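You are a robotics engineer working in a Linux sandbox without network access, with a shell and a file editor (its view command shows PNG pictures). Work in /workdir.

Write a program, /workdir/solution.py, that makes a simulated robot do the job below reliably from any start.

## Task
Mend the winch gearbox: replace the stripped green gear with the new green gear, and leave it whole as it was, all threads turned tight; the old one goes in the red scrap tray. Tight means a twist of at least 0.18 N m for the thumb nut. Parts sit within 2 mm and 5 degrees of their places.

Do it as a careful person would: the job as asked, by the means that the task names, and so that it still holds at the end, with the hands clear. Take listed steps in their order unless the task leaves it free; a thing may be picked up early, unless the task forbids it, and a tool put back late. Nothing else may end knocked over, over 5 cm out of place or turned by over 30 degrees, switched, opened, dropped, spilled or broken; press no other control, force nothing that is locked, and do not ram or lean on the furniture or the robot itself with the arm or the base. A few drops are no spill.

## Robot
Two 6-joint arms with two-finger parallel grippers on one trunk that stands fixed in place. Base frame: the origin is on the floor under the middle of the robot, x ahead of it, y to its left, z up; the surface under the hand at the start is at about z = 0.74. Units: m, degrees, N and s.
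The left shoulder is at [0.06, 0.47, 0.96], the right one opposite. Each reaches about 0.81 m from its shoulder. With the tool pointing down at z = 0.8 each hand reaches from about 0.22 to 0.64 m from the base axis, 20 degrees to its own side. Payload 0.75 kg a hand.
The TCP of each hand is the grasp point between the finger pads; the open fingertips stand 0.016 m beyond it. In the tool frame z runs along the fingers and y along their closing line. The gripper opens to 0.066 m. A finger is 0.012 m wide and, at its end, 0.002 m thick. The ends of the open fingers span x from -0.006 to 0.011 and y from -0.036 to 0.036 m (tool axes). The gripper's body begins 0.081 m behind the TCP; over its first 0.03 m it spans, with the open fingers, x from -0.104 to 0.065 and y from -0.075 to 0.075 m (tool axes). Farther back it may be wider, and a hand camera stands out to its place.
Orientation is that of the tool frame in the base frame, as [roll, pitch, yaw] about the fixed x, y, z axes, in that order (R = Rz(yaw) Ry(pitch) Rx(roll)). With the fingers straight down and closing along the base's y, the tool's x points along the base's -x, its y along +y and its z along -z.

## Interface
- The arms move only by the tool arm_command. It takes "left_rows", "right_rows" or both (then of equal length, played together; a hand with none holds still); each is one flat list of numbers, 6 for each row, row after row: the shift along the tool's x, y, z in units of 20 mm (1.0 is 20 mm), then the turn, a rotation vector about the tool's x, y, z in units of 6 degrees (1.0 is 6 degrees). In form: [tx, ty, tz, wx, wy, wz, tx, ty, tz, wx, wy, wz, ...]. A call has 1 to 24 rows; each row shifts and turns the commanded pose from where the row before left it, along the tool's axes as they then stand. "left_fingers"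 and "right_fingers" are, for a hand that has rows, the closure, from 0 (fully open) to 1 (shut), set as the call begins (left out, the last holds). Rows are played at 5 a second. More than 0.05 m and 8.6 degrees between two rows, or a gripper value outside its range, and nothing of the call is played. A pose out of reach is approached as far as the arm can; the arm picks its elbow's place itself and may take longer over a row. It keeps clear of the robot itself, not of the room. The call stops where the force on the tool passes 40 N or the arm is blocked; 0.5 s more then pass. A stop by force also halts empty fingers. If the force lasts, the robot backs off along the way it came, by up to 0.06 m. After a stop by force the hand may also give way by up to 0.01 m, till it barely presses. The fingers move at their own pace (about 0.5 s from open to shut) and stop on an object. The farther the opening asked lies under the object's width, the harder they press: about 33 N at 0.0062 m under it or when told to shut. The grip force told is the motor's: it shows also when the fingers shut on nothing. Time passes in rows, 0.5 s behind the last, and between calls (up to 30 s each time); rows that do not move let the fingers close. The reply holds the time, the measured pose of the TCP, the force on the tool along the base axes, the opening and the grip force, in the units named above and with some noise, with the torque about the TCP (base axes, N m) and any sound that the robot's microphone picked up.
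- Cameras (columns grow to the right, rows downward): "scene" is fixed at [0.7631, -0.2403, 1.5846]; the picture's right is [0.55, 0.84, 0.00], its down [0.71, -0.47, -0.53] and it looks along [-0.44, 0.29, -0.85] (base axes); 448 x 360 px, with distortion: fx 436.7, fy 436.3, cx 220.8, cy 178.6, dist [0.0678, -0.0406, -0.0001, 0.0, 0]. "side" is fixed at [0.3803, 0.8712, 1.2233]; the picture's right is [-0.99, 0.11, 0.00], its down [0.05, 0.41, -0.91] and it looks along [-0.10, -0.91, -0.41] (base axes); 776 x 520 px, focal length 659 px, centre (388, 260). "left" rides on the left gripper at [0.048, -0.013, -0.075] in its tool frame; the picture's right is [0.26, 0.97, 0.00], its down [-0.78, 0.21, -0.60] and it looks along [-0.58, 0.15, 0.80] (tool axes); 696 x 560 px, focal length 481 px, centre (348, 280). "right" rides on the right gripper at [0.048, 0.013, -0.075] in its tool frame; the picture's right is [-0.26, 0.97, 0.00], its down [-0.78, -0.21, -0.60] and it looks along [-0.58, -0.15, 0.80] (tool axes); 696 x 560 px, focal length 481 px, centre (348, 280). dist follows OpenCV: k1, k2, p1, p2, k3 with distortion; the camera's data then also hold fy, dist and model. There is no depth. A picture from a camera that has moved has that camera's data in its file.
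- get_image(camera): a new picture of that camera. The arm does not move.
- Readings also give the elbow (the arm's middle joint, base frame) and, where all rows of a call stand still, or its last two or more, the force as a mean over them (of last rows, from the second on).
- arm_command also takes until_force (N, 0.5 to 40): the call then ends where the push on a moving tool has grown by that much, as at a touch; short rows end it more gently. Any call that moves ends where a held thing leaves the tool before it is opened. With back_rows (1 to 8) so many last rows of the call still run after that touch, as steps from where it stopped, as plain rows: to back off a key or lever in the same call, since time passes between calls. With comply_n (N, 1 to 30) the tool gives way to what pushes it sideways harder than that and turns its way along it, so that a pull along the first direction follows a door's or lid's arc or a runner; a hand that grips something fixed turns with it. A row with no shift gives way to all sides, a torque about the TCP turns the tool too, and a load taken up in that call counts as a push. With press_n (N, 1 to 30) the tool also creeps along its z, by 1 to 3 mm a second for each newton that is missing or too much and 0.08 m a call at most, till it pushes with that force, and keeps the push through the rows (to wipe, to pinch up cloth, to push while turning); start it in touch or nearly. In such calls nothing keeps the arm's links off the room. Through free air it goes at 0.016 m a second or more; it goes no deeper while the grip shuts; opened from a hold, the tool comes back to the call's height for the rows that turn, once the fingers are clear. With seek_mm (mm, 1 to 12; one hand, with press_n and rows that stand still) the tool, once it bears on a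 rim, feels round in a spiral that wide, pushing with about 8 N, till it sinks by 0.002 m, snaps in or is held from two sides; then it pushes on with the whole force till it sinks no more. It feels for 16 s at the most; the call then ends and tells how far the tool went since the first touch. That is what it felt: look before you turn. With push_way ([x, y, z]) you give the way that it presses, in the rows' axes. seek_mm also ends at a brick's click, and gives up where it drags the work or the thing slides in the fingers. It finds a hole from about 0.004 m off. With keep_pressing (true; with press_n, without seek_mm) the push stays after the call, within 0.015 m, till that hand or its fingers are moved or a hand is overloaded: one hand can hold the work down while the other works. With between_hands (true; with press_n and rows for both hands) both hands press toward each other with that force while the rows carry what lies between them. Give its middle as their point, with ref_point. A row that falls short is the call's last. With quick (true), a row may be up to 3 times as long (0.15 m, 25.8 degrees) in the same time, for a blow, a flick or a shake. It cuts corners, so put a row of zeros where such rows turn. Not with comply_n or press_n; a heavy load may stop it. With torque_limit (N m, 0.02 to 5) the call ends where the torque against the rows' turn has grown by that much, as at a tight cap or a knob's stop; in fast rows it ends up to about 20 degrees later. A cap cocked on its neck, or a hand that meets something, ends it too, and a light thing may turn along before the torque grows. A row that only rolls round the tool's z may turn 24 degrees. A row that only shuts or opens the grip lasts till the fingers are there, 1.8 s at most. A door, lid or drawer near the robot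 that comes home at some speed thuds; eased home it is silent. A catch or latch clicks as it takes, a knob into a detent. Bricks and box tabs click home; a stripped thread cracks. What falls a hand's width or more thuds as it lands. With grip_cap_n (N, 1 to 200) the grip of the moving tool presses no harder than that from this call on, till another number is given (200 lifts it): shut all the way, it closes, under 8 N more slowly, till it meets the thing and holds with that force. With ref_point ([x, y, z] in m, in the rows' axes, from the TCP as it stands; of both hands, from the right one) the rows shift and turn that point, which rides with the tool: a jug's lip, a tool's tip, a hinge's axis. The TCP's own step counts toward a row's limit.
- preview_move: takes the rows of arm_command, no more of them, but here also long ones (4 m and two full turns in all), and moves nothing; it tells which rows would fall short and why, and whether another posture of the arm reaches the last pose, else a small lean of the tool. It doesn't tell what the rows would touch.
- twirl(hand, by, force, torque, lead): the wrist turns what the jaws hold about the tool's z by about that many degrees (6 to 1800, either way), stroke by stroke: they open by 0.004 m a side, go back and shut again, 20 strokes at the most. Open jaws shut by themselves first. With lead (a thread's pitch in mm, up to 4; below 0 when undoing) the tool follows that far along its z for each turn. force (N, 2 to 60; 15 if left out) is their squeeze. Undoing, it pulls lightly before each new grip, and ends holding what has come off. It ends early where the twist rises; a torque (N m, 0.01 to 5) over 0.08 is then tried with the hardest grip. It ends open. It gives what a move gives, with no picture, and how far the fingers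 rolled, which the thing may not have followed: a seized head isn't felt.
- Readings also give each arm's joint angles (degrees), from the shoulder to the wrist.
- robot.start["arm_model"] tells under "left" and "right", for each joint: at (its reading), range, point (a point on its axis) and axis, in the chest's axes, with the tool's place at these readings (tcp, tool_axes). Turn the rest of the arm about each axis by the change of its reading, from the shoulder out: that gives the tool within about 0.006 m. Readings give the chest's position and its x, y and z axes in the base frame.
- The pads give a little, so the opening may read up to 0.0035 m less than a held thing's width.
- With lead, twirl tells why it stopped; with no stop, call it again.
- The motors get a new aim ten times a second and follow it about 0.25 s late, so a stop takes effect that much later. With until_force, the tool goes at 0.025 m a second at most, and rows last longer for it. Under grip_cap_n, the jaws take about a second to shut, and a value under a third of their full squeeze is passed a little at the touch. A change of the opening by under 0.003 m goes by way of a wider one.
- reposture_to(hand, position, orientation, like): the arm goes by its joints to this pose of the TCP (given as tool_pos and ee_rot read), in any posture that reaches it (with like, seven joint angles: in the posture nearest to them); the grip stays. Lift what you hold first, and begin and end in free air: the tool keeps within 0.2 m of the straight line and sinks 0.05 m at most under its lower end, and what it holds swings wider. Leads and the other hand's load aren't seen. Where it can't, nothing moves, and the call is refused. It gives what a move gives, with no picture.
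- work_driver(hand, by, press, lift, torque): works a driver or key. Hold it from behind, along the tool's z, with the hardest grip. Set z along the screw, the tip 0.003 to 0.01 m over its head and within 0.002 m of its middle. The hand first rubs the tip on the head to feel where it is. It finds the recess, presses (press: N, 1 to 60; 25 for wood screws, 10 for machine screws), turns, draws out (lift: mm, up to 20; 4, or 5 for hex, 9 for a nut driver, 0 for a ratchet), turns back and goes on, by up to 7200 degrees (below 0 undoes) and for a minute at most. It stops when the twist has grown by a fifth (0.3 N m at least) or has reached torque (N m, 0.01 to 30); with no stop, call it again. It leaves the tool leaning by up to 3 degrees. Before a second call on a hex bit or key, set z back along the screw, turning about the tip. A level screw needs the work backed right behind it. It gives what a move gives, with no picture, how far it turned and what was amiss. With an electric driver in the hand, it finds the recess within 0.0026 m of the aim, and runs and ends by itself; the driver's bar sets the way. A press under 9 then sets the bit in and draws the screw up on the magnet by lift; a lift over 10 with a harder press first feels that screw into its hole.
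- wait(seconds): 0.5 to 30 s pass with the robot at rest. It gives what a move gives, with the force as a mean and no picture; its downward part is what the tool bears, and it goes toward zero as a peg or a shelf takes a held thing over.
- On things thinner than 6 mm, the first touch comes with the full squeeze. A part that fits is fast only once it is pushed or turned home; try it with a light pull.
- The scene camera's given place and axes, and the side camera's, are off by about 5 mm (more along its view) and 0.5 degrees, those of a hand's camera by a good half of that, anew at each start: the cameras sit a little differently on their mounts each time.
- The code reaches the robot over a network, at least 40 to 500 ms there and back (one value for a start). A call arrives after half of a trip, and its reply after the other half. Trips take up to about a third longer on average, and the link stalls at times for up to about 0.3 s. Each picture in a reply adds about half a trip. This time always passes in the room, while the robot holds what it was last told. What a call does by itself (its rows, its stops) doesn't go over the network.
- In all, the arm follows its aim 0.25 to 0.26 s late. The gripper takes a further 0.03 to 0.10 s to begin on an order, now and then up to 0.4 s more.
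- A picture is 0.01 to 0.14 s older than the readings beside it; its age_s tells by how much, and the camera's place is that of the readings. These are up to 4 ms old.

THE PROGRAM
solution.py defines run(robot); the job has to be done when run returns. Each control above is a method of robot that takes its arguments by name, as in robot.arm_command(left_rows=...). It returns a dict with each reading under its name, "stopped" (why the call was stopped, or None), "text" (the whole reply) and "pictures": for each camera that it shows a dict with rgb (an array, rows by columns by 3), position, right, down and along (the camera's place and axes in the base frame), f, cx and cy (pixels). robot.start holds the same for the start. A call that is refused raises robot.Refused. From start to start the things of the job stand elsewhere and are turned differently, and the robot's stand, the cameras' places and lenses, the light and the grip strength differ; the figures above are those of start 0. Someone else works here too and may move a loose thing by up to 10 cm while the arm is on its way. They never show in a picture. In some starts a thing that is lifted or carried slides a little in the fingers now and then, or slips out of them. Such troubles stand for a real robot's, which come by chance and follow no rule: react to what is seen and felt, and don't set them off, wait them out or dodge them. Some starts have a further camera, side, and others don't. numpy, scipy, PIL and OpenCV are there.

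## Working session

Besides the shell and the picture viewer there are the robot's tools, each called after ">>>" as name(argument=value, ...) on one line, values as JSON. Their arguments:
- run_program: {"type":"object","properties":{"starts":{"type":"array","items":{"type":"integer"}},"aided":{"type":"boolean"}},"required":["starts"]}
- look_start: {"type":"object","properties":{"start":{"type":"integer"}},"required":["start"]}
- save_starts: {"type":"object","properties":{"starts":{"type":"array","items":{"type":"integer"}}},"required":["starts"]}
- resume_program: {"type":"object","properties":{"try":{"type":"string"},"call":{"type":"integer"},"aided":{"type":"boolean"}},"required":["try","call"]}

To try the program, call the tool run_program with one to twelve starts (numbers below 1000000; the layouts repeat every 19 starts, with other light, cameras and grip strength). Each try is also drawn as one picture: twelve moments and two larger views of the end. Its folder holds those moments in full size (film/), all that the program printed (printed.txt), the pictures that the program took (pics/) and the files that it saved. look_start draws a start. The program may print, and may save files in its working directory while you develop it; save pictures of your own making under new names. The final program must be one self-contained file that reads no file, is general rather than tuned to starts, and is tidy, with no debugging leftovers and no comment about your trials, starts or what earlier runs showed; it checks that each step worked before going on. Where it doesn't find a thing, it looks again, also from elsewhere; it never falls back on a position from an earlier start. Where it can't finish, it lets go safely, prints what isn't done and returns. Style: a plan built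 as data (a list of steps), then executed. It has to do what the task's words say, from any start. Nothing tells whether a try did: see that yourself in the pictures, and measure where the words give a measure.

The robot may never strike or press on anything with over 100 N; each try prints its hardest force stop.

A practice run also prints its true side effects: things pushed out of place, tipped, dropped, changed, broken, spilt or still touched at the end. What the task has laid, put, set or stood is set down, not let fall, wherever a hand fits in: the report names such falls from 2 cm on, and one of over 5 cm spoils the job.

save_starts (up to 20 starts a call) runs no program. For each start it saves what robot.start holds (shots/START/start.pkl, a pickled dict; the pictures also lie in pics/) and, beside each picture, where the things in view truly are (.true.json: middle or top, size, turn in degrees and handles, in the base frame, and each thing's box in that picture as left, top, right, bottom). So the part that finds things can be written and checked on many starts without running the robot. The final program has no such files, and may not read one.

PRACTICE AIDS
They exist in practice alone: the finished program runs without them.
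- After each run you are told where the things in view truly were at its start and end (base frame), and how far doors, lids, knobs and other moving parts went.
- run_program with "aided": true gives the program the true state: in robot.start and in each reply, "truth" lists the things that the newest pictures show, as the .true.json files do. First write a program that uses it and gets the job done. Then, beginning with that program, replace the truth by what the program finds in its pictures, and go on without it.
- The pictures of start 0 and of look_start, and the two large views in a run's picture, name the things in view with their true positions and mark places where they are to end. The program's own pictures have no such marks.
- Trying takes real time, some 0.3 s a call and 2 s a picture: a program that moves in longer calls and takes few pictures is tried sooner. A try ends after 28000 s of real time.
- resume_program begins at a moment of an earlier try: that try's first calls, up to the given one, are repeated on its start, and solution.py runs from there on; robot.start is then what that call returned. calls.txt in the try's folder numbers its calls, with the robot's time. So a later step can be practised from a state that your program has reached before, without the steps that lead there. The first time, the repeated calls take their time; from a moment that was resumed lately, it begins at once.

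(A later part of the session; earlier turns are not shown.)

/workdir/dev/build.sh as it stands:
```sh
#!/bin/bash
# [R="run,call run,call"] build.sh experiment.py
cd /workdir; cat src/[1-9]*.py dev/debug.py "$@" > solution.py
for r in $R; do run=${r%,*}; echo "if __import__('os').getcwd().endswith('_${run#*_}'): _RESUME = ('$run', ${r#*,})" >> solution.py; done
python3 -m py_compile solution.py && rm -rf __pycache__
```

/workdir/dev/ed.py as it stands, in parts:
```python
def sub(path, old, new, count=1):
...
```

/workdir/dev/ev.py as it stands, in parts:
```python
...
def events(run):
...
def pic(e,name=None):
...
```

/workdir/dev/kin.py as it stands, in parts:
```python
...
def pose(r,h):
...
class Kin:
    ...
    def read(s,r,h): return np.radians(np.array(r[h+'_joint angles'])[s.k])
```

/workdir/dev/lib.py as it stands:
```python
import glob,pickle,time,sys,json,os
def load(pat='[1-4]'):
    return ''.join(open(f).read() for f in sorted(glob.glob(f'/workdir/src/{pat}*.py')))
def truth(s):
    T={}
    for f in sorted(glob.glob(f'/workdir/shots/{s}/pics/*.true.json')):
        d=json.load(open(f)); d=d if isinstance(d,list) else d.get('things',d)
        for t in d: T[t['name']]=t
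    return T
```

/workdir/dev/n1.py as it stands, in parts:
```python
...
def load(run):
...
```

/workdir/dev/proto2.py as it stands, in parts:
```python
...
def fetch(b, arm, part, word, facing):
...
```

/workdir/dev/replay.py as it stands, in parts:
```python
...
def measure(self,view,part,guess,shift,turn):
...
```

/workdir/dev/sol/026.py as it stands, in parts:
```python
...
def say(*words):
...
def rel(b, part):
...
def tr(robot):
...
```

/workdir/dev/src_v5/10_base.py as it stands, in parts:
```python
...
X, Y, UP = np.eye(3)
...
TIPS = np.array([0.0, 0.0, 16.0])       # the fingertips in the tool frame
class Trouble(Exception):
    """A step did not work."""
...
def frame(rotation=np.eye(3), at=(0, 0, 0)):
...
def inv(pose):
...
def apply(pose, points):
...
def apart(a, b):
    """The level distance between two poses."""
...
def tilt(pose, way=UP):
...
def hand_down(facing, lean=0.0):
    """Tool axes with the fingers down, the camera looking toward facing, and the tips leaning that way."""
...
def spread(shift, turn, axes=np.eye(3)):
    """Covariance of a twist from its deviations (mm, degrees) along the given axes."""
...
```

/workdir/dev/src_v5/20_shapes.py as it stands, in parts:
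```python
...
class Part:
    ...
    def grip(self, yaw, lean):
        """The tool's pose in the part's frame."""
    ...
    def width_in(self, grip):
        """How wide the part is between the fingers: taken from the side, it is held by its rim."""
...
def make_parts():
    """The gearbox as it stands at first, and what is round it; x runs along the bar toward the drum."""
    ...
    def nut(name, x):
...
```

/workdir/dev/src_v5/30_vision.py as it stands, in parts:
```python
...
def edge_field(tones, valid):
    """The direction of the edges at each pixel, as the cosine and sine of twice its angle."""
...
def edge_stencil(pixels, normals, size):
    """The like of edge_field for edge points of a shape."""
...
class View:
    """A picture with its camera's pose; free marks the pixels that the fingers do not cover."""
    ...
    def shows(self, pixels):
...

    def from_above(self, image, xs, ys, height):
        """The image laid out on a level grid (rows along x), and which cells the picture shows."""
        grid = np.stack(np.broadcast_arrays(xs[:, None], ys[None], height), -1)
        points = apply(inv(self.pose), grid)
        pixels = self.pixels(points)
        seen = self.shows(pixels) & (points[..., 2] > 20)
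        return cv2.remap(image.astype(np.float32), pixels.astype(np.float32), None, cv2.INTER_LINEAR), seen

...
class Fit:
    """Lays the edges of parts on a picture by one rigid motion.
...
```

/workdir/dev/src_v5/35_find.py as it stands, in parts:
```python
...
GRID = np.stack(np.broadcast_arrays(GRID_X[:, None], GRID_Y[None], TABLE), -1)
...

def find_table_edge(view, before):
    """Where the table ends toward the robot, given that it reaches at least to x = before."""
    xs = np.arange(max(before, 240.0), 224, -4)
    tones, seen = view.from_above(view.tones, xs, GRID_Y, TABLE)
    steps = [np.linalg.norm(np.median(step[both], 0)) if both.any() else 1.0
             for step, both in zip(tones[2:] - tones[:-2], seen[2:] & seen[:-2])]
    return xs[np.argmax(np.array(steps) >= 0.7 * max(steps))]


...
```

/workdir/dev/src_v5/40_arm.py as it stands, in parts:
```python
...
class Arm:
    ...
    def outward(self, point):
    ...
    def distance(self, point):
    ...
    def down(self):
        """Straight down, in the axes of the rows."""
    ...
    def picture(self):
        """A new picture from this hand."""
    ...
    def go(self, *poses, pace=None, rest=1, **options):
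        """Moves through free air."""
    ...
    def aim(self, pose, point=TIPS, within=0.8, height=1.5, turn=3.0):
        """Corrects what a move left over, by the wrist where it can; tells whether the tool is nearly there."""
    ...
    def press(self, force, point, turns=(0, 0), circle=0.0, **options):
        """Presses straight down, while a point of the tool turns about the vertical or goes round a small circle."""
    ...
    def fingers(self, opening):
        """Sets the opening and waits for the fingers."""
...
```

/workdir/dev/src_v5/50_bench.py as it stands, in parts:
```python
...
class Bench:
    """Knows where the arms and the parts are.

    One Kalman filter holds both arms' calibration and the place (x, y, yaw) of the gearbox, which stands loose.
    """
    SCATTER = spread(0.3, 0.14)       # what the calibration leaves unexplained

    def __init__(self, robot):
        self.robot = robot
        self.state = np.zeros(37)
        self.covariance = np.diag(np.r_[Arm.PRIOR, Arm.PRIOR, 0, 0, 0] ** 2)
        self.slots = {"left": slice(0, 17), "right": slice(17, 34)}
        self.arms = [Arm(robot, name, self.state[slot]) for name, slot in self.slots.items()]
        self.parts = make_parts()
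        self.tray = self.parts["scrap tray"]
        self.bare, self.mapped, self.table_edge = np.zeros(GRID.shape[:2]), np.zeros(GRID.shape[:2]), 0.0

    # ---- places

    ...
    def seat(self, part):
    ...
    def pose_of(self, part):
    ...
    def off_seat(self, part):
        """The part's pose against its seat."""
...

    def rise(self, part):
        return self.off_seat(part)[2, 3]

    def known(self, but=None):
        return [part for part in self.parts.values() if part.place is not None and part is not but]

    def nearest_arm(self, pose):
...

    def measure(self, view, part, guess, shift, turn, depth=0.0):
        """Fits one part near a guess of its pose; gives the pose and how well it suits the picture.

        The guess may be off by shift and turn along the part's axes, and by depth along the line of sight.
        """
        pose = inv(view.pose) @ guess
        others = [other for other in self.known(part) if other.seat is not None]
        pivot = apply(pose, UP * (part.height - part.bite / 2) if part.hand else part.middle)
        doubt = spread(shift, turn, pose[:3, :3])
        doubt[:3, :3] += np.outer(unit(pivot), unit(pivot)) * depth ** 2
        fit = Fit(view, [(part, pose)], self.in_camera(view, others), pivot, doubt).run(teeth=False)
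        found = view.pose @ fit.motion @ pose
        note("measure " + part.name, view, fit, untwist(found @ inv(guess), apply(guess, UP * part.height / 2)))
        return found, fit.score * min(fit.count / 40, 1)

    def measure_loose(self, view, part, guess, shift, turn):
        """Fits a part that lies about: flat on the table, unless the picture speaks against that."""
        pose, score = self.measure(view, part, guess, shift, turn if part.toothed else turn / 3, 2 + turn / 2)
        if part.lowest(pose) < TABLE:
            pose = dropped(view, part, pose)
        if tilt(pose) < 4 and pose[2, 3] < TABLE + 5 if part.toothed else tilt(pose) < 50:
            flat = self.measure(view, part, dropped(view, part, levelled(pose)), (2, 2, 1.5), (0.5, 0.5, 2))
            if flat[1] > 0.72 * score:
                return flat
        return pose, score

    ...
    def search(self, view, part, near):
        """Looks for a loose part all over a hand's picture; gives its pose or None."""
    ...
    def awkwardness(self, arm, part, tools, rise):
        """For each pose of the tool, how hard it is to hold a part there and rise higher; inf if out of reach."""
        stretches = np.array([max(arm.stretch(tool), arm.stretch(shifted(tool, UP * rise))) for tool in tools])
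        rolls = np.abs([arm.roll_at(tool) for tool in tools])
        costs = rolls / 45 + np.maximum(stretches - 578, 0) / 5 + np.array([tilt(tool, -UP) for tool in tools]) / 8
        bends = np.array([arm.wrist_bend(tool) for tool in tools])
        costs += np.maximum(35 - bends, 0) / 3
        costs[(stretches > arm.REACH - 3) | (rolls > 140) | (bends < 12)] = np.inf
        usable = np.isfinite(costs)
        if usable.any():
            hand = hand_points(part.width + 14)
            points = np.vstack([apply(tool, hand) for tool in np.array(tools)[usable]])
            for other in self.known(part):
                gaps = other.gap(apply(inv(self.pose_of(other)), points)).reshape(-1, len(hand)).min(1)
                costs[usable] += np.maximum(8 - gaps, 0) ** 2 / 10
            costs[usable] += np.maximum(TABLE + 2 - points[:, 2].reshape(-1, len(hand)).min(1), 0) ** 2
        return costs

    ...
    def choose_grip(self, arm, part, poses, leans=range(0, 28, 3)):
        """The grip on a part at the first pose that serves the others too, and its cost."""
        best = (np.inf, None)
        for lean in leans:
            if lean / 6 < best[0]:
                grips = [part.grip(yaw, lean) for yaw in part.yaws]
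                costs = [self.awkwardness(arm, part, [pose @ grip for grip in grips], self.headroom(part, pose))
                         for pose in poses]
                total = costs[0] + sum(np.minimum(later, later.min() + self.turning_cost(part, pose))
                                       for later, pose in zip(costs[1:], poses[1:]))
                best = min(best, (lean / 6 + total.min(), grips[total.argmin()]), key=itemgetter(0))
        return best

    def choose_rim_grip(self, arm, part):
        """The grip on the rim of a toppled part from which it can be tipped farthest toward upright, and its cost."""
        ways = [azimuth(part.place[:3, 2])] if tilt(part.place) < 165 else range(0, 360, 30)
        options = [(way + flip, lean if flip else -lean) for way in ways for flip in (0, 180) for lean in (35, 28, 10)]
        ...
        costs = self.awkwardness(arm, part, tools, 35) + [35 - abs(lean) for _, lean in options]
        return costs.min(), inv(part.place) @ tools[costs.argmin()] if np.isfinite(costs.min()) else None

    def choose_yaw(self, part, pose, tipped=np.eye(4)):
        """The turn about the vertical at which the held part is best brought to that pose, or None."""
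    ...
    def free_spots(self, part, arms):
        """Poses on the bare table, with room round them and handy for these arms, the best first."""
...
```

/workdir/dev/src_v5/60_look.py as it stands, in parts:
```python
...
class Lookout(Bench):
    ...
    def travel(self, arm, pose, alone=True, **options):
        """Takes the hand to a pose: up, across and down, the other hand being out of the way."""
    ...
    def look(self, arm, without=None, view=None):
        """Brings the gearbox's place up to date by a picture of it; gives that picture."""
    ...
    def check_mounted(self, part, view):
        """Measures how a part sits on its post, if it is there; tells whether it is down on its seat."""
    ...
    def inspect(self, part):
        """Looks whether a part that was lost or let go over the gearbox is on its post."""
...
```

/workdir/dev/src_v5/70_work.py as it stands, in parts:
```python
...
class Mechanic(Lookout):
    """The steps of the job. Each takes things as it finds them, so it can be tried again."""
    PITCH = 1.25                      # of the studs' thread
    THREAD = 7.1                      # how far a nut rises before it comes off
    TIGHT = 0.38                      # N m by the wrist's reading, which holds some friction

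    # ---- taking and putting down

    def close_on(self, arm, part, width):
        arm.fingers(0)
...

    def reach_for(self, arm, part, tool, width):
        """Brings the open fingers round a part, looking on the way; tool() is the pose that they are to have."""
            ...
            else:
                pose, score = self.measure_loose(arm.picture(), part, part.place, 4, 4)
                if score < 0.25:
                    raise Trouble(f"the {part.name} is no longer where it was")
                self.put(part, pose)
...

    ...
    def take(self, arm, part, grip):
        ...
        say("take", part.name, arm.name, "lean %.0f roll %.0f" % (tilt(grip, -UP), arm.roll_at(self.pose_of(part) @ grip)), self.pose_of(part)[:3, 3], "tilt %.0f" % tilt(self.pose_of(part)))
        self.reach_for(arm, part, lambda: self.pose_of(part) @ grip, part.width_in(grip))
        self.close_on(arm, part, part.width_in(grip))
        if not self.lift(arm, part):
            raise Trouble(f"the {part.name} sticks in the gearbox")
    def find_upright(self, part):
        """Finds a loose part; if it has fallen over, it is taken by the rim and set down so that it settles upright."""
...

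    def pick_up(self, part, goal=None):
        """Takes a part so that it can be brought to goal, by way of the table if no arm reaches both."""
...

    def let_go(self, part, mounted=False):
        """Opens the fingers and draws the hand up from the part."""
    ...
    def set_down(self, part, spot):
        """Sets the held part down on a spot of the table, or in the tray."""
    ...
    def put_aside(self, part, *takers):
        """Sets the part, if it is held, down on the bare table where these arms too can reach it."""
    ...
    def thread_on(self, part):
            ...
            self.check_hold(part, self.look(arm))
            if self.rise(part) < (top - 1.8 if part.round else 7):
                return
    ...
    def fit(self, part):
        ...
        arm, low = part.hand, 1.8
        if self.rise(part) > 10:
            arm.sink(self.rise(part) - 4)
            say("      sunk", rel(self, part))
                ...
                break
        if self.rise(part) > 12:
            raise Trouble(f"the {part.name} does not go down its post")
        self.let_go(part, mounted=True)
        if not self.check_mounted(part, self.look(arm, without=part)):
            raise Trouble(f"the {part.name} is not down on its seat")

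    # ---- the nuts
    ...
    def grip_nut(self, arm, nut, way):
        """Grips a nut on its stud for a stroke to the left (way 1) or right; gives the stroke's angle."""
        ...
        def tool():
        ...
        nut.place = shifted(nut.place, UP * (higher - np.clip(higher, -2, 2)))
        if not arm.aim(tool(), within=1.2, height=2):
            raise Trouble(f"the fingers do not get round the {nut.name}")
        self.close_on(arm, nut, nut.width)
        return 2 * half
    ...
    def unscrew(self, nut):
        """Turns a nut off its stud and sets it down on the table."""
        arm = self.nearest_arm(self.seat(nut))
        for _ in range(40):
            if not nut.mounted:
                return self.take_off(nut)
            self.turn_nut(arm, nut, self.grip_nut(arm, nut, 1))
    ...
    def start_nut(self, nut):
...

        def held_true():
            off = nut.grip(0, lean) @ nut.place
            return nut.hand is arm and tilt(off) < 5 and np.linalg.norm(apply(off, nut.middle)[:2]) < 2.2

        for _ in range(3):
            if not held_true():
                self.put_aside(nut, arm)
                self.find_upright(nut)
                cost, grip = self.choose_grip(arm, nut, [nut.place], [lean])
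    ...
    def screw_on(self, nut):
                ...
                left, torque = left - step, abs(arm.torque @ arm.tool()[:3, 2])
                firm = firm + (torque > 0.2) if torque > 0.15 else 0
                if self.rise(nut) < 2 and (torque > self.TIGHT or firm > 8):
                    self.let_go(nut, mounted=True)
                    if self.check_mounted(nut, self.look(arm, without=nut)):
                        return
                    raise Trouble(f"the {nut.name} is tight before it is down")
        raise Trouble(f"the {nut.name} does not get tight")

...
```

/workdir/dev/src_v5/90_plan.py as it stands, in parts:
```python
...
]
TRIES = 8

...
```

```bash
cd /workdir; cat dev/replay.py; echo ------; cat dev/r9.py; echo ------; cat dev/ed.py
```

```text
"""replay.py run : replays a run with its own solution.py and dumps every measure() call"""
from ev import *
run=sys.argv[1]; os.makedirs('/tmp/rp/'+run,exist_ok=True); os.chdir('/tmp/rp/'+run)
G={'__name__':'sol'}; exec(open(f'/workdir/runs/{run}/solution.py').read(),G)
G['note']=lambda *a,**k:None; G['note_map']=lambda *a:None; G['_save']=lambda:None; G['checkpoint']=lambda *a:None
f=Fake(run); out=[]; orig=G['Bench'].measure
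def measure(self,view,part,guess,shift,turn):
    res=orig(self,view,part,guess,shift,turn)
    out.append(dict(call=f._n,name=part.name,pose=view.pose.copy(),free=cv2.imencode('.png',view.free)[1],guess=guess,found=res[0],score=res[1],box=self.box,
        state='hand' if part.hand else 'mounted' if part.mounted else 'loose',tool=[a.tool() for a in self.arms],shift=shift,
        others={o.name:self.pose_of(o) for o in self.known(part) if o.seat is not None},phases={n:[s.phase for s in p.solids if s.teeth] for n,p in self.parts.items()}))
    return res
G['Bench'].measure=measure
f.Refused=Fake.Refused
b=G['Mechanic'](f)
try:
    for step in G['PLAN']:
        if not G['carry_out'](b,step): break
except Exception as e: print('ended',repr(e))
print(run,f._n,len(f.E),len(out))
pickle.dump(out,open(f'/tmp/rp/{run}.pkl','wb'))
------
"""re-run search() on the pictures in which runs searched, compare with truth"""
from ev import *
import time
G=globals(); exec(load('[1-7]'))
TN={'new gear':'green gear','stripped gear':'stripped green gear','drum gear':'blue drum gear','bridge bar':'bridge bar','scrap tray':'red scrap tray'}
for run in sys.argv[2:]:
    E=events(run); D=pickle.load(open(f'/tmp/rp/{run}.pkl','rb')); done=set(); cnt={}
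    b=bench(G,run,0)
    for d in D:
        if d['shift']!=8 or d['call'] in done or sys.argv[1] not in d['name']: continue
        done.add(d['call']); cnt[d['name']]=cnt.get(d['name'],0)+1
        if cnt[d['name']]>3: continue
        e=E[d['call']]; v=View(pic(e)); v.pose=d['pose']; v.free=cv2.imdecode(d['free'],0)
        b.state[34:]=*d['box'][:2,3],azimuth(d['box'][:3,0])*DEG
        for n,p in b.parts.items():
            if p.seat is not None and n!='case': p.hand,p.mounted,p.place=None,False,d['others'].get(n)
        part=b.parts[d['name']]; part.place=None
        T=[t for t in e[2].get('truth',[]) if t['name']==TN.get(d['name'],'thumb nut') and 'centre' in t]
        t0=time.process_time(); pose=b.search(v,part,d['guess']); t0=time.process_time()-t0
        if pose is None: print(run[4:],d['call'],d['name'],'NONE','in view' if T else '','old %.2f'%d['score'],'%.1fs'%t0); continue
        c=apply(pose,UP*part.height/2); t=min(T,key=lambda t:np.linalg.norm(1000*np.array(t['centre'])-c)) if T else None
        print(run[4:],d['call'],d['name'],'%.2f'%b.measure(v,part,pose,.3,.3)[1],(c-1000*np.array(t['centre'])).round(0) if t else 'no truth','tilt %.0f/%.0f'%(tilt(pose),t.get('tilt') or 0 if t else -1),'%.1fs'%t0)
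------
def sub(path, old, new, count=1):
    path='/workdir/src/'+path if '/' not in path else path
    import glob
    path=glob.glob(path+'*')[0]
    s=open(path).read(); assert old in s, (path, old); open(path,'w').write(s.replace(old,new,count))
```

```bash
cd /workdir; python - <<'E'
import sys; sys.path.insert(0,'dev')
from ed import sub
sub('/workdir/dev/replay.py','def measure(self,view,part,guess,shift,turn):\n    res=orig(self,view,part,guess,shift,turn)','def measure(self,view,part,guess,shift,turn,*a,**k):\n    res=orig(self,view,part,guess,shift,turn,*a,**k)')
sub('30','''    def from_above(self, image, xs, ys, height):
        """The image laid out on a level grid (rows along x), and which cells the picture shows."""
        grid = np.stack(np.broadcast_arrays(xs[:, None], ys[None], height), -1)
        points = apply(inv(self.pose), grid)''','''    def from_above(self, image, xs, ys, height, axes=np.eye(4)):
        """The image laid out on a grid at one height (rows along x), and which cells the picture shows."""
        grid = np.stack(np.broadcast_arrays(xs[:, None], ys[None], height), -1)
        points = apply(inv(self.pose) @ axes, grid)''')
sub('35','''def find_table_edge(''','''def slide_bar(view, bar, pose):
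    """How far along its length the bar's holes suit the picture best, and how well they suit it at that pose."""
    tones, seen = view.from_above(view.tones, np.arange(-240.0, 241), np.arange(-14.0, 15), bar.height, pose)
    field, outlines = edge_field(tones, seen), [np.c_[solid.points, solid.normals] for solid in bar.solids]
    whole, holes = (edge_stencil(rows[:, 1::-1] + (14, 120), rows[:, :1:-1], (29, 241))
                    for rows in (np.vstack(outlines), np.vstack(outlines[1:])))
    share = max(np.abs(holes)[seen[120:-120]].sum() / np.abs(holes).sum(), 0.3)
    return cv2.matchTemplate(field, whole, cv2.TM_CCORR).argmax() - 120, (field[120:-120] * holes).sum() / share


def find_table_edge(''')
E
cd dev; cat ev.py | head -60; ls /tmp/rp 2>/dev/null | head -50; for r in 029_start35 029_start31 029_start10 029_start23 029_start6 029_start8 029_start19 029_start20 029_start21 029_start22 029_start32 029_start34; do echo $r; done | xargs -P2 -n1 python replay.py 2>&1 | grep -v "^screw\|^fit\|^unscrew"
```

```text
import pickle,sys,os
os.environ['OMP_NUM_THREADS']='1'
sys.path.insert(0,'/workdir/dev')
from lib import *
import numpy as np, cv2
np.set_printoptions(precision=2, suppress=True, linewidth=200)
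def events(run):
    out=[]
    with open(f'/workdir/runs/{run}/events.pkl','rb') as f:
        while f.peek(1): out.append(pickle.load(f))
    return out
def pic(e,name=None):
    ps=e[2]['pictures']; p=ps[name] if name else list(ps.values())[0]
    return dict(p,rgb=cv2.imdecode(p['rgb'],1) if p['rgb'].ndim<3 else p['rgb'])
def say(*a): pass
def note(*a,**k): pass
def note_map(*a,**k): pass
def rel(*a): return ''
def bench(G,run,ck,cls='Mechanic'):
    """rebuild the mechanic from a checkpoint; G = globals with the sources loaded"""
    src=open('/workdir/dev/debug.py').read()
    exec(src[src.index('def _restore'):src.index('_RESUME = None')],G)
    data,start,idx=pickle.load(open(f'/workdir/runs/{run}/ck{ck:04d}.pkl','rb'))
    class R: pass
    r=R(); r.start=start; r._n=0
    b=G[cls](r); G['_restore'](b,data); return b
class Fake:
    class Refused(Exception): pass
    def __init__(s,run,n=0,off=0):
        s.E=events(run); s._n=n; s.off=off
        s.start=dict(s.E[0][2]); s.start['pictures']={c:pic(s.E[0],c) for c in s.start['pictures']}
    def __getattr__(s,name):
        def call(**a):
            s._n+=1; e=s.E[s._n-s.off]; assert e[0]==name,('differs',s._n,name)
            r=dict(e[2]); r['pictures']={c:pic(e,c) for c in r.get('pictures',{})}
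            return r
        return call
026_start0
026_start0.pkl
026_start12
026_start12.pkl
026_start15
026_start15.pkl
026_start4
026_start4.pkl
026_start7
026_start7.pkl
026_start9
026_start9.pkl
028_start10
028_start10.pkl
028_start13
028_start13.pkl
028_start16
028_start16.pkl
028_start17
028_start17.pkl
028_start28
028_start28.pkl
028_start5
028_start5.pkl
028_start6
028_start6.pkl
028_start8
028_start8.pkl
029_start31 473 474 155
029_start35 374 377 161
029_start10 605 606 207
029_start23 783 784 195
029_start6 464 465 156
029_start8 497 498 161
029_start19 486 487 149
029_start20 500 501 162
029_start21 479 480 149
029_start22 472 473 152
029_start32 480 481 148
029_start34 920 922 174
```

```bash
cd /workdir/dev; cat > s1.py <<'E'
from ev import *
import glob
G=globals(); exec(load('[1-7]'))
bar=make_parts()['bridge bar']; rows=[]
for p in sorted(glob.glob('/tmp/rp/02[89]*.pkl')):
    run=os.path.basename(p)[:-4]; E=events(run); D=pickle.load(open(p,'rb')); cache={}
    for d in D:
        if d['name']!='bridge bar' or d['score']<0.23: continue
        e=E[d['call']]
        if d['call'] not in cache: cache={d['call']:View(pic(e))}
        v=cache[d['call']]; v.pose=d['pose']; v.free=cv2.imdecode(d['free'],0)
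        T=[t for t in e[2].get('truth',[]) if t['name']=='bridge bar' and 'centre' in t]
        err=apply(inv(d['found']),1000*np.array(T[0]['centre']))-(0,0,4) if T else np.full(3,np.nan)
        s,h=slide_bar(v,bar,d['found'])
        rows.append((run,d['call'],d['state'],d['score'],err,s,h))
good=[r for r in rows if np.linalg.norm(r[4])<12]
for st in ('loose','hand','mounted'):
    g=[r for r in good if r[2]==st]; print(st,len(g),'holes',np.percentile([r[6] for r in g],[0,2,10,50,90]).round(2),'slides',[(r[0][4:],r[1],r[5],round(r[6],2),round(r[3],2)) for r in g if abs(r[5])>2][:20])
seen=set()
for r in rows:
    if not np.linalg.norm(r[4])<12 and r[:2] not in seen: seen.add(r[:2]); print(r[0],r[1],r[2],'%.2f'%r[3],r[4].round(0),r[5],'%.2f'%r[6])
E
python s1.py
```

```text
loose 203 holes [0.56 0.61 0.64 0.75 0.81] slides []
hand 123 holes [0.27 0.31 0.39 0.64 0.73] slides [('start13', 360, np.int64(36), np.float32(0.5), np.float64(0.41)), ('start17', 328, np.int64(-36), np.float32(0.45), np.float64(0.68)), ('start17', 330, np.int64(-36), np.float32(0.48), np.float64(0.7)), ('start19', 313, np.int64(36), np.float32(0.38), np.float64(0.59)), ('start19', 315, np.int64(36), np.float32(0.38), np.float64(0.6)), ('start21', 313, np.int64(36), np.float32(0.43), np.float64(0.44)), ('start21', 325, np.int64(36), np.float32(0.39), np.float64(0.62)), ('start21', 327, np.int64(36), np.float32(0.37), np.float64(0.6)), ('start32', 189, np.int64(35), np.float32(0.27), np.float64(0.43)), ('start32', 308, np.int64(36), np.float32(0.38), np.float64(0.45)), ('start32', 318, np.int64(36), np.float32(0.34), np.float64(0.57)), ('start32', 320, np.int64(36), np.float32(0.35), np.float64(0.57)), ('start8', 344, np.int64(-36), np.float32(0.46), np.float64(0.67)), ('start8', 346, np.int64(-36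), np.float32(0.48), np.float64(0.68))]
mounted 34 holes [0.45 0.45 0.46 0.54 0.59] slides [('start19', 320, np.int64(36), np.float32(0.45), np.float64(0.73)), ('start19', 320, np.int64(36), np.float32(0.45), np.float64(0.72))]
029_start34 304 hand 0.67 [13. -5. -7.] 0 0.70
029_start34 313 loose 0.84 [11. -6. -9.] 0 0.81
029_start34 412 loose 0.68 [10. -3. -7.] 0 0.82
029_start34 414 loose 0.84 [10. -5. -8.] 0 0.80
029_start34 419 hand 0.68 [12. -5. -7.] 0 0.72
029_start35 302 loose 0.60 [78. -4.  1.] 72 0.40
029_start35 304 loose 0.62 [76. -4.  1.] 72 0.40
029_start35 309 hand 0.46 [75. -4.  1.] 72 0.37
029_start35 312 hand 0.45 [75. -0. -0.] 72 0.34
029_start35 314 hand 0.45 [75. -0. -0.] 72 0.35
029_start35 317 hand 0.50 [75.  0.  1.] 72 0.30
029_start35 320 hand 0.49 [74. -0.  2.] 72 0.25
029_start35 322 hand 0.49 [74.  1.  2.] 71 0.26
029_start35 326 hand 0.53 [76.  0. -0.] 72 0.40
029_start35 328 hand 0.54 [76. -0. -1.] 72 0.41
029_start35 330 hand 0.53 [76. -0. -1.] 72 0.40
029_start35 332 hand 0.54 [76.  0. -0.] 72 0.41
029_start35 334 hand 0.53 [77.  0. -0.] 72 0.40
029_start35 343 loose 0.39 [82. 92. -1.] -3 0.10
029_start35 348 loose 0.43 [81. 92. -2.] -3 -0.07
029_start35 353 loose 0.41 [81. 92. -1.] 1 -0.06
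029_start35 358 loose 0.45 [82. 91. -4.] -3 -0.08
029_start35 363 loose 0.45 [82. 91. -3.] -3 -0.07
029_start35 368 loose 0.42 [82. 92. -2.] 2 -0.05
029_start35 373 loose 0.45 [81. 91. -4.] -4 -0.06
```

```bash
cd /workdir/dev; cat > s2.py <<'E'
from ev import *
import glob
G=globals(); exec(load('[1-7]'))
P=make_parts(); bar=P['bridge bar']; rows=[]
for p in sorted(glob.glob('/tmp/rp/02[89]*.pkl')):
    run=os.path.basename(p)[:-4]; E=events(run); D=pickle.load(open(p,'rb'))
    for d in D:
        if d['name']!='bridge bar' or d['score']<0.23 or d['state']!='hand': continue
        e=E[d['call']]
        v=View(pic(e)); v.pose=d['pose']; v.free=cv2.imdecode(d['free'],0)
        T=[t for t in e[2].get('truth',[]) if t['name']=='bridge bar' and 'centre' in t]
        err=apply(inv(d['found']),1000*np.array(T[0]['centre']))-(0,0,4) if T else np.full(3,np.nan)
        s,h=slide_bar(v,bar,d['found'])
        if abs(s)>3:
            pose=inv(v.pose)@d['found']@frame(at=X*s)
            fit=Fit(v,[(bar,pose)],[],apply(pose,-X*s+5*UP),spread(1.5,2.5)).run()
            print(run,d['call'],'err %.0f'%err[0],s,'score %.2f -> %.2f'%(d['score'],fit.score),'holes %.2f -> %.2f'%(h,slide_bar(v,bar,v.pose@fit.motion@pose)[1]))
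E
python s2.py
```

```text
028_start13 360 err -1 36 score 0.41 -> 0.38 holes 0.50 -> 0.19
028_start17 328 err 0 -36 score 0.68 -> 0.55 holes 0.45 -> 0.38
028_start17 330 err 0 -36 score 0.70 -> 0.56 holes 0.48 -> 0.40
029_start19 313 err -0 36 score 0.59 -> 0.44 holes 0.38 -> 0.28
029_start19 315 err -0 36 score 0.60 -> 0.45 holes 0.38 -> 0.28
029_start21 313 err -4 36 score 0.44 -> 0.38 holes 0.43 -> 0.19
029_start21 325 err -3 36 score 0.62 -> 0.47 holes 0.39 -> 0.32
029_start21 327 err -3 36 score 0.60 -> 0.46 holes 0.37 -> 0.30
029_start32 189 err -1 35 score 0.43 -> 0.35 holes 0.27 -> 0.26
029_start32 308 err 3 36 score 0.45 -> 0.35 holes 0.38 -> 0.24
029_start32 318 err 1 36 score 0.57 -> 0.45 holes 0.34 -> 0.27
029_start32 320 err 1 36 score 0.57 -> 0.44 holes 0.35 -> 0.27
029_start35 309 err 75 72 score 0.46 -> 0.61 holes 0.37 -> 0.63
029_start35 312 err 75 72 score 0.45 -> 0.55 holes 0.34 -> 0.65
029_start35 314 err 75 72 score 0.45 -> 0.55 holes 0.35 -> 0.68
029_start35 317 err 75 72 score 0.50 -> 0.63 holes 0.30 -> 0.70
029_start35 320 err 74 72 score 0.49 -> 0.60 holes 0.25 -> 0.63
029_start35 322 err 74 71 score 0.49 -> 0.60 holes 0.26 -> 0.69
029_start35 326 err 76 72 score 0.53 -> 0.60 holes 0.40 -> 0.70
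029_start35 328 err 76 72 score 0.54 -> 0.62 holes 0.41 -> 0.69
029_start35 330 err 76 72 score 0.53 -> 0.63 holes 0.40 -> 0.69
029_start35 332 err 76 72 score 0.54 -> 0.63 holes 0.41 -> 0.69
029_start35 334 err 77 72 score 0.53 -> 0.60 holes 0.40 -> 0.70
029_start8 344 err -1 -36 score 0.67 -> 0.49 holes 0.46 -> 0.33
029_start8 346 err -1 -36 score 0.68 -> 0.54 holes 0.48 -> 0.35
```

```bash
cd /workdir; python - <<'E'
import sys; sys.path.insert(0,'dev')
from ed import sub
sub('50','''    def measure(self, view, part, guess, shift, turn, depth=0.0):
        """Fits one part near''','''    def fit_part(self, view, part, guess, shift, turn, depth=0.0):
        """Fits one part near''')
sub('50','''    def measure_loose(self,''','''    def measure(self, view, part, guess, *doubt):
        """The like of fit_part that also tries the bar farther along, as its sides and holes look alike all the way."""
        pose, score = self.fit_part(view, part, guess, *doubt)
        if not part.round:
            along = slide_bar(view, part, pose)[0]
            slid = self.fit_part(view, part, pose @ frame(at=along * X), *doubt) if abs(along) > 3 else (pose, 0)
            pose, score = slid if slid[1] > score + 0.02 else (pose, score)
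            score *= bool(part.hand) or slide_bar(view, part, pose)[1] > 0.25
        return pose, score

    def measure_loose(self,''')
sub('50','''    def rise(self, part):
        return self.off_seat(part)[2, 3]
''','''    def rise(self, part):
        """How far a part is above its seat; of the bar, the higher end."""
        off = self.off_seat(part)
        return off[2, 3] + (0 if part.round else 100 * abs(off[2, 0]))
''')
sub('50','''np.zeros(GRID.shape[:2]), 0.0
''','''np.zeros(GRID.shape[:2]), 0.0
        self.failed_grips = []
''')
sub('50','''        usable = np.isfinite(costs)
''','''        for failed in self.failed_grips:
            costs += [4 * (apart(tool, failed) < 15 and abs(tool[:3, 1] @ failed[:3, 1]) > 0.9) for tool in tools]
        usable = np.isfinite(costs)
''')
sub('50','''        best = (np.inf, None)
        for lean in leans:''','''        best = (self.HOPELESS, None)
        for lean in leans:''')
sub('50','''    SCATTER = spread(0.3, 0.14)       # what the calibration leaves unexplained
''','''    SCATTER = spread(0.3, 0.14)       # what the calibration leaves unexplained
    HOPELESS = 60.0                   # the cost from which a grip is not tried
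''')
sub('50','''grip if np.isfinite''','''grip if np.isfinite''') if False else None
sub('50','''tools[costs.argmin()] if np.isfinite(costs.min()) else None

    def choose_yaw''','''tools[costs.argmin()] if costs.min() < self.HOPELESS else None

    def choose_yaw''')
sub('70','''                if score < 0.25:
                    raise Trouble(f"the {part.name} is no longer where it was")''','''                if score < 0.25 or apart(pose, part.place) > 25:
                    raise Trouble(f"the {part.name} is no longer where it was")''')
sub('70','''        self.reach_for(arm, part, lambda: self.pose_of(part) @ grip, part.width_in(grip))
        self.close_on(arm, part, part.width_in(grip))
''','''        self.failed_grips.append(self.pose_of(part) @ grip)
        self.reach_for(arm, part, lambda: self.pose_of(part) @ grip, part.width_in(grip))
        self.close_on(arm, part, part.width_in(grip))
        self.failed_grips.pop()
''')
s=open('src/70_work.py').read()
a=s.index('    def pick_up(self'); b=s.index('    def let_go(')
s=s[:a]+'''    def fetch(self, part, goal):
        """Takes a part with the arm that can bring it to goal; if there is none, it is moved to where one can."""
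        poses = [self.pose_of(part)] + ([] if goal is None else [goal])
        (cost, grip), arm = min(((self.choose_grip(arm, part, poses), arm) for arm in self.arms),
                                key=lambda option: option[0][0])
        say("choice", part.name, arm.name, "cost %.1f" % cost)
        giver, taker, relays = self.nearest_arm(poses[0]), self.nearest_arm(poses[-1]), [(np.inf, None, None)]
        if cost > 10 and goal is not None:
            for rank, spot in enumerate(self.free_spots(part, {giver, taker})[:30]):
                fetching, handing = self.choose_grip(giver, part, [poses[0], spot])
                relays.append((rank / 8 + fetching + self.choose_grip(taker, part, [spot, goal])[0], handing, spot))
        total, handing, spot = min(relays, key=itemgetter(0))
        say("relay", "%.1f" % total, None if spot is None else spot[:2, 3])
        if total + 6 < cost:
            self.take(giver, part, handing)
            self.set_down(part, spot)
        elif grip is None:
            self.take(giver, part, self.choose_grip(giver, part, poses, range(28, 56, 3))[1])
        else:
            self.take(arm, part, grip)

    def held_for(self, part, goal):
        """Tells whether a part sits so in the fingers that it can be brought to goal."""
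        return (tilt(part.place, -UP) < 62 and np.linalg.norm(apply(inv(part.place), TIPS)[:2]) < 20
                and self.choose_yaw(part, goal) is not None)

    def pick_up(self, part, goal=None):
        """Gets a part into a hand that can bring it to goal."""
        for _ in range(4):
            if part.hand and (goal is None or self.held_for(part, goal)):
                return
            self.put_aside(part)
            if not part.mounted:
                self.find_upright(part)
            self.fetch(part, goal)
        raise Trouble(f"the {part.name} does not sit well in the fingers")

'''+s[b:]
open('src/70_work.py','w').write(s)
sub('70','''(top - 1.8 if part.round else 7)''','''(top - 1.8 if part.round else 11)''')
sub('70','''        if self.rise(part) > 10:
            arm.sink''','''        if self.rise(part) > 12:
            arm.sink''')
sub('70','''        self.let_go(part, mounted=True)
        if not self.check_mounted(part, self.look(arm, without=part)):
            raise Trouble(f"the {part.name} is not down on its seat")
''','''        self.leave_seated(arm, part)

    def leave_seated(self, arm, part):
        """Lets a part go on its post and looks, twice if need be, that it is down."""
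        self.let_go(part, mounted=True)
        if not self.check_mounted(part, self.look(arm, without=part)) and not self.inspect(part):
            raise Trouble(f"the {part.name} is not down on its seat")
''')
sub('70','''        if not arm.aim(tool(), within=1.2, height=2):
            raise Trouble(f"the fingers do not get round the {nut.name}")
''','''        if not arm.aim(tool(), within=1.2, height=2):
            self.reach_for(arm, nut, tool, nut.width)
''')
sub('70','''        def held_true():
            off = nut.grip(0, lean) @ nut.place
            return nut.hand is arm and tilt(off) < 5 and np.linalg.norm(apply(off, nut.middle)[:2]) < 2.2
''','''        def held_true(within=2.2):
            off = nut.grip(0, lean) @ nut.place
            return nut.hand is arm and tilt(off) < 5 and np.linalg.norm(apply(off, nut.middle)[:2]) < within
''')
sub('70','''        if not held_true():
            raise Trouble(f"the {nut.name} has slid in the fingers")
''','''        if not held_true(3.0):
            raise Trouble(f"the {nut.name} has slid in the fingers")
        arm.press(4, nut.place[:3, 3], circle=1.8)
        say("      circled", rel(self, nut), "F", arm.force)
''')
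sub('70','''        arm = self.nearest_arm(self.seat(nut))
        for _ in range(45):
            left, firm = self.grip_nut(arm, nut, -1), 0
''','''        arm, firm = self.nearest_arm(self.seat(nut)), 0
        for _ in range(45):
            left = self.grip_nut(arm, nut, -1)
''')
sub('70','''                firm = firm + (torque > 0.2) if torque > 0.15 else 0
                if self.rise(nut) < 2 and (torque > self.TIGHT or firm > 8):
                    self.let_go(nut, mounted=True)
                    if self.check_mounted(nut, self.look(arm, without=nut)):
                        return
                    raise Trouble(f"the {nut.name} is tight before it is down")
''','''                firm += self.rise(nut) < 2 and torque > self.FIRM
                if firm > 8 or (firm and torque > self.TIGHT):
                    return self.leave_seated(arm, nut)
''')
sub('70','''    TIGHT = 0.38                      # N m by the wrist's reading, which holds some friction
''','''    TIGHT = 0.38                      # N m by the wrist's reading, which holds some friction
    FIRM = 0.2                        # N m; a twist that lasts so through many steps is tight too: the fingers slip
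''')
sub('90','TRIES = 8','TRIES = 10')
E
dev/build.sh; grep -h "turned" runs/02[789]*/log.txt | python3 -c "
import sys,re,collections
d=collections.defaultdict(list)
for l in sys.stdin:
    m=re.search(r'turned (-?\d+) rise (-?[\d.]+).*roll T (-?[\d.]+)',l)
    if m and int(m[1])<0 and float(m[2])>0.75: d['lean' if abs(int(m[1]))<200 else 'straight'].append(float(m[3]))
for k,v in d.items(): v=sorted(v); print(k,len(v),v[:8],v[-8:])
"
```

```text
straight 247 [-0.38, -0.16, -0.13, -0.12, -0.12, -0.12, -0.11, -0.1] [0.03, 0.04, 0.04, 0.04, 0.05, 0.05, 0.05, 0.05]
lean 58 [-0.1, -0.1, -0.09, -0.08, -0.05, -0.04, -0.04, -0.04] [0.06, 0.07, 0.07, 0.07, 0.07, 0.09, 0.09, 0.1]
```

```bash
cd /workdir; cat > dev/e3.py <<'E'

_TOPPLE = {100: {"drum-end nut": 80, "motor-end nut": 70}, 101: {"drum gear": 60}, 102: {"new gear": 60}, 103: {"stripped gear": 60},
           104: {"drum gear": 80, "motor-end nut": 85}, 105: {"new gear": 75, "stripped gear": 75}}.get(int(__import__("os").getcwd().split("start")[-1]), {})
_take = Mechanic.take
_put_aside = Mechanic.put_aside


def _topple(self, part):
    arm, lean = part.hand, _TOPPLE.pop(part.name)
    spots = [s for s in self.free_spots(part, {arm}) if arm.distance(s[:3, 3]) > 380] or self.free_spots(part, {arm})
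    at = spots[0][:3, 3]
    self.travel(arm, frame(hand_down(arm.outward(at), 20), at + UP * 140))
    try:
        arm.go(frame(hand_down(arm.outward(at), lean), at + UP * (40 + lean / 2)), pace=8, free=False)
    except Trouble as trouble:
        say("TOPPLE", trouble)
    arm.fingers(60)
    arm.go(frame(hand_down(arm.outward(at), 10), at + UP * 150), pace=8, free=False)
    self.robot.wait(seconds=1)
    arm.picture(); tr(self.robot)
    raise Trouble("TOPPLED " + part.name)


def _take2(self, arm, part, grip):
    _take(self, arm, part, grip)
    if part.name in _TOPPLE:
        _topple(self, part)


def _put_aside2(self, part, *takers):
    if part.hand and part.name in _TOPPLE:
        _topple(self, part)
    _put_aside(self, part, *takers)


Mechanic.take, Mechanic.put_aside = _take2, _put_aside2
E
dev/build.sh dev/e3.py
```

```text
(no output)
```

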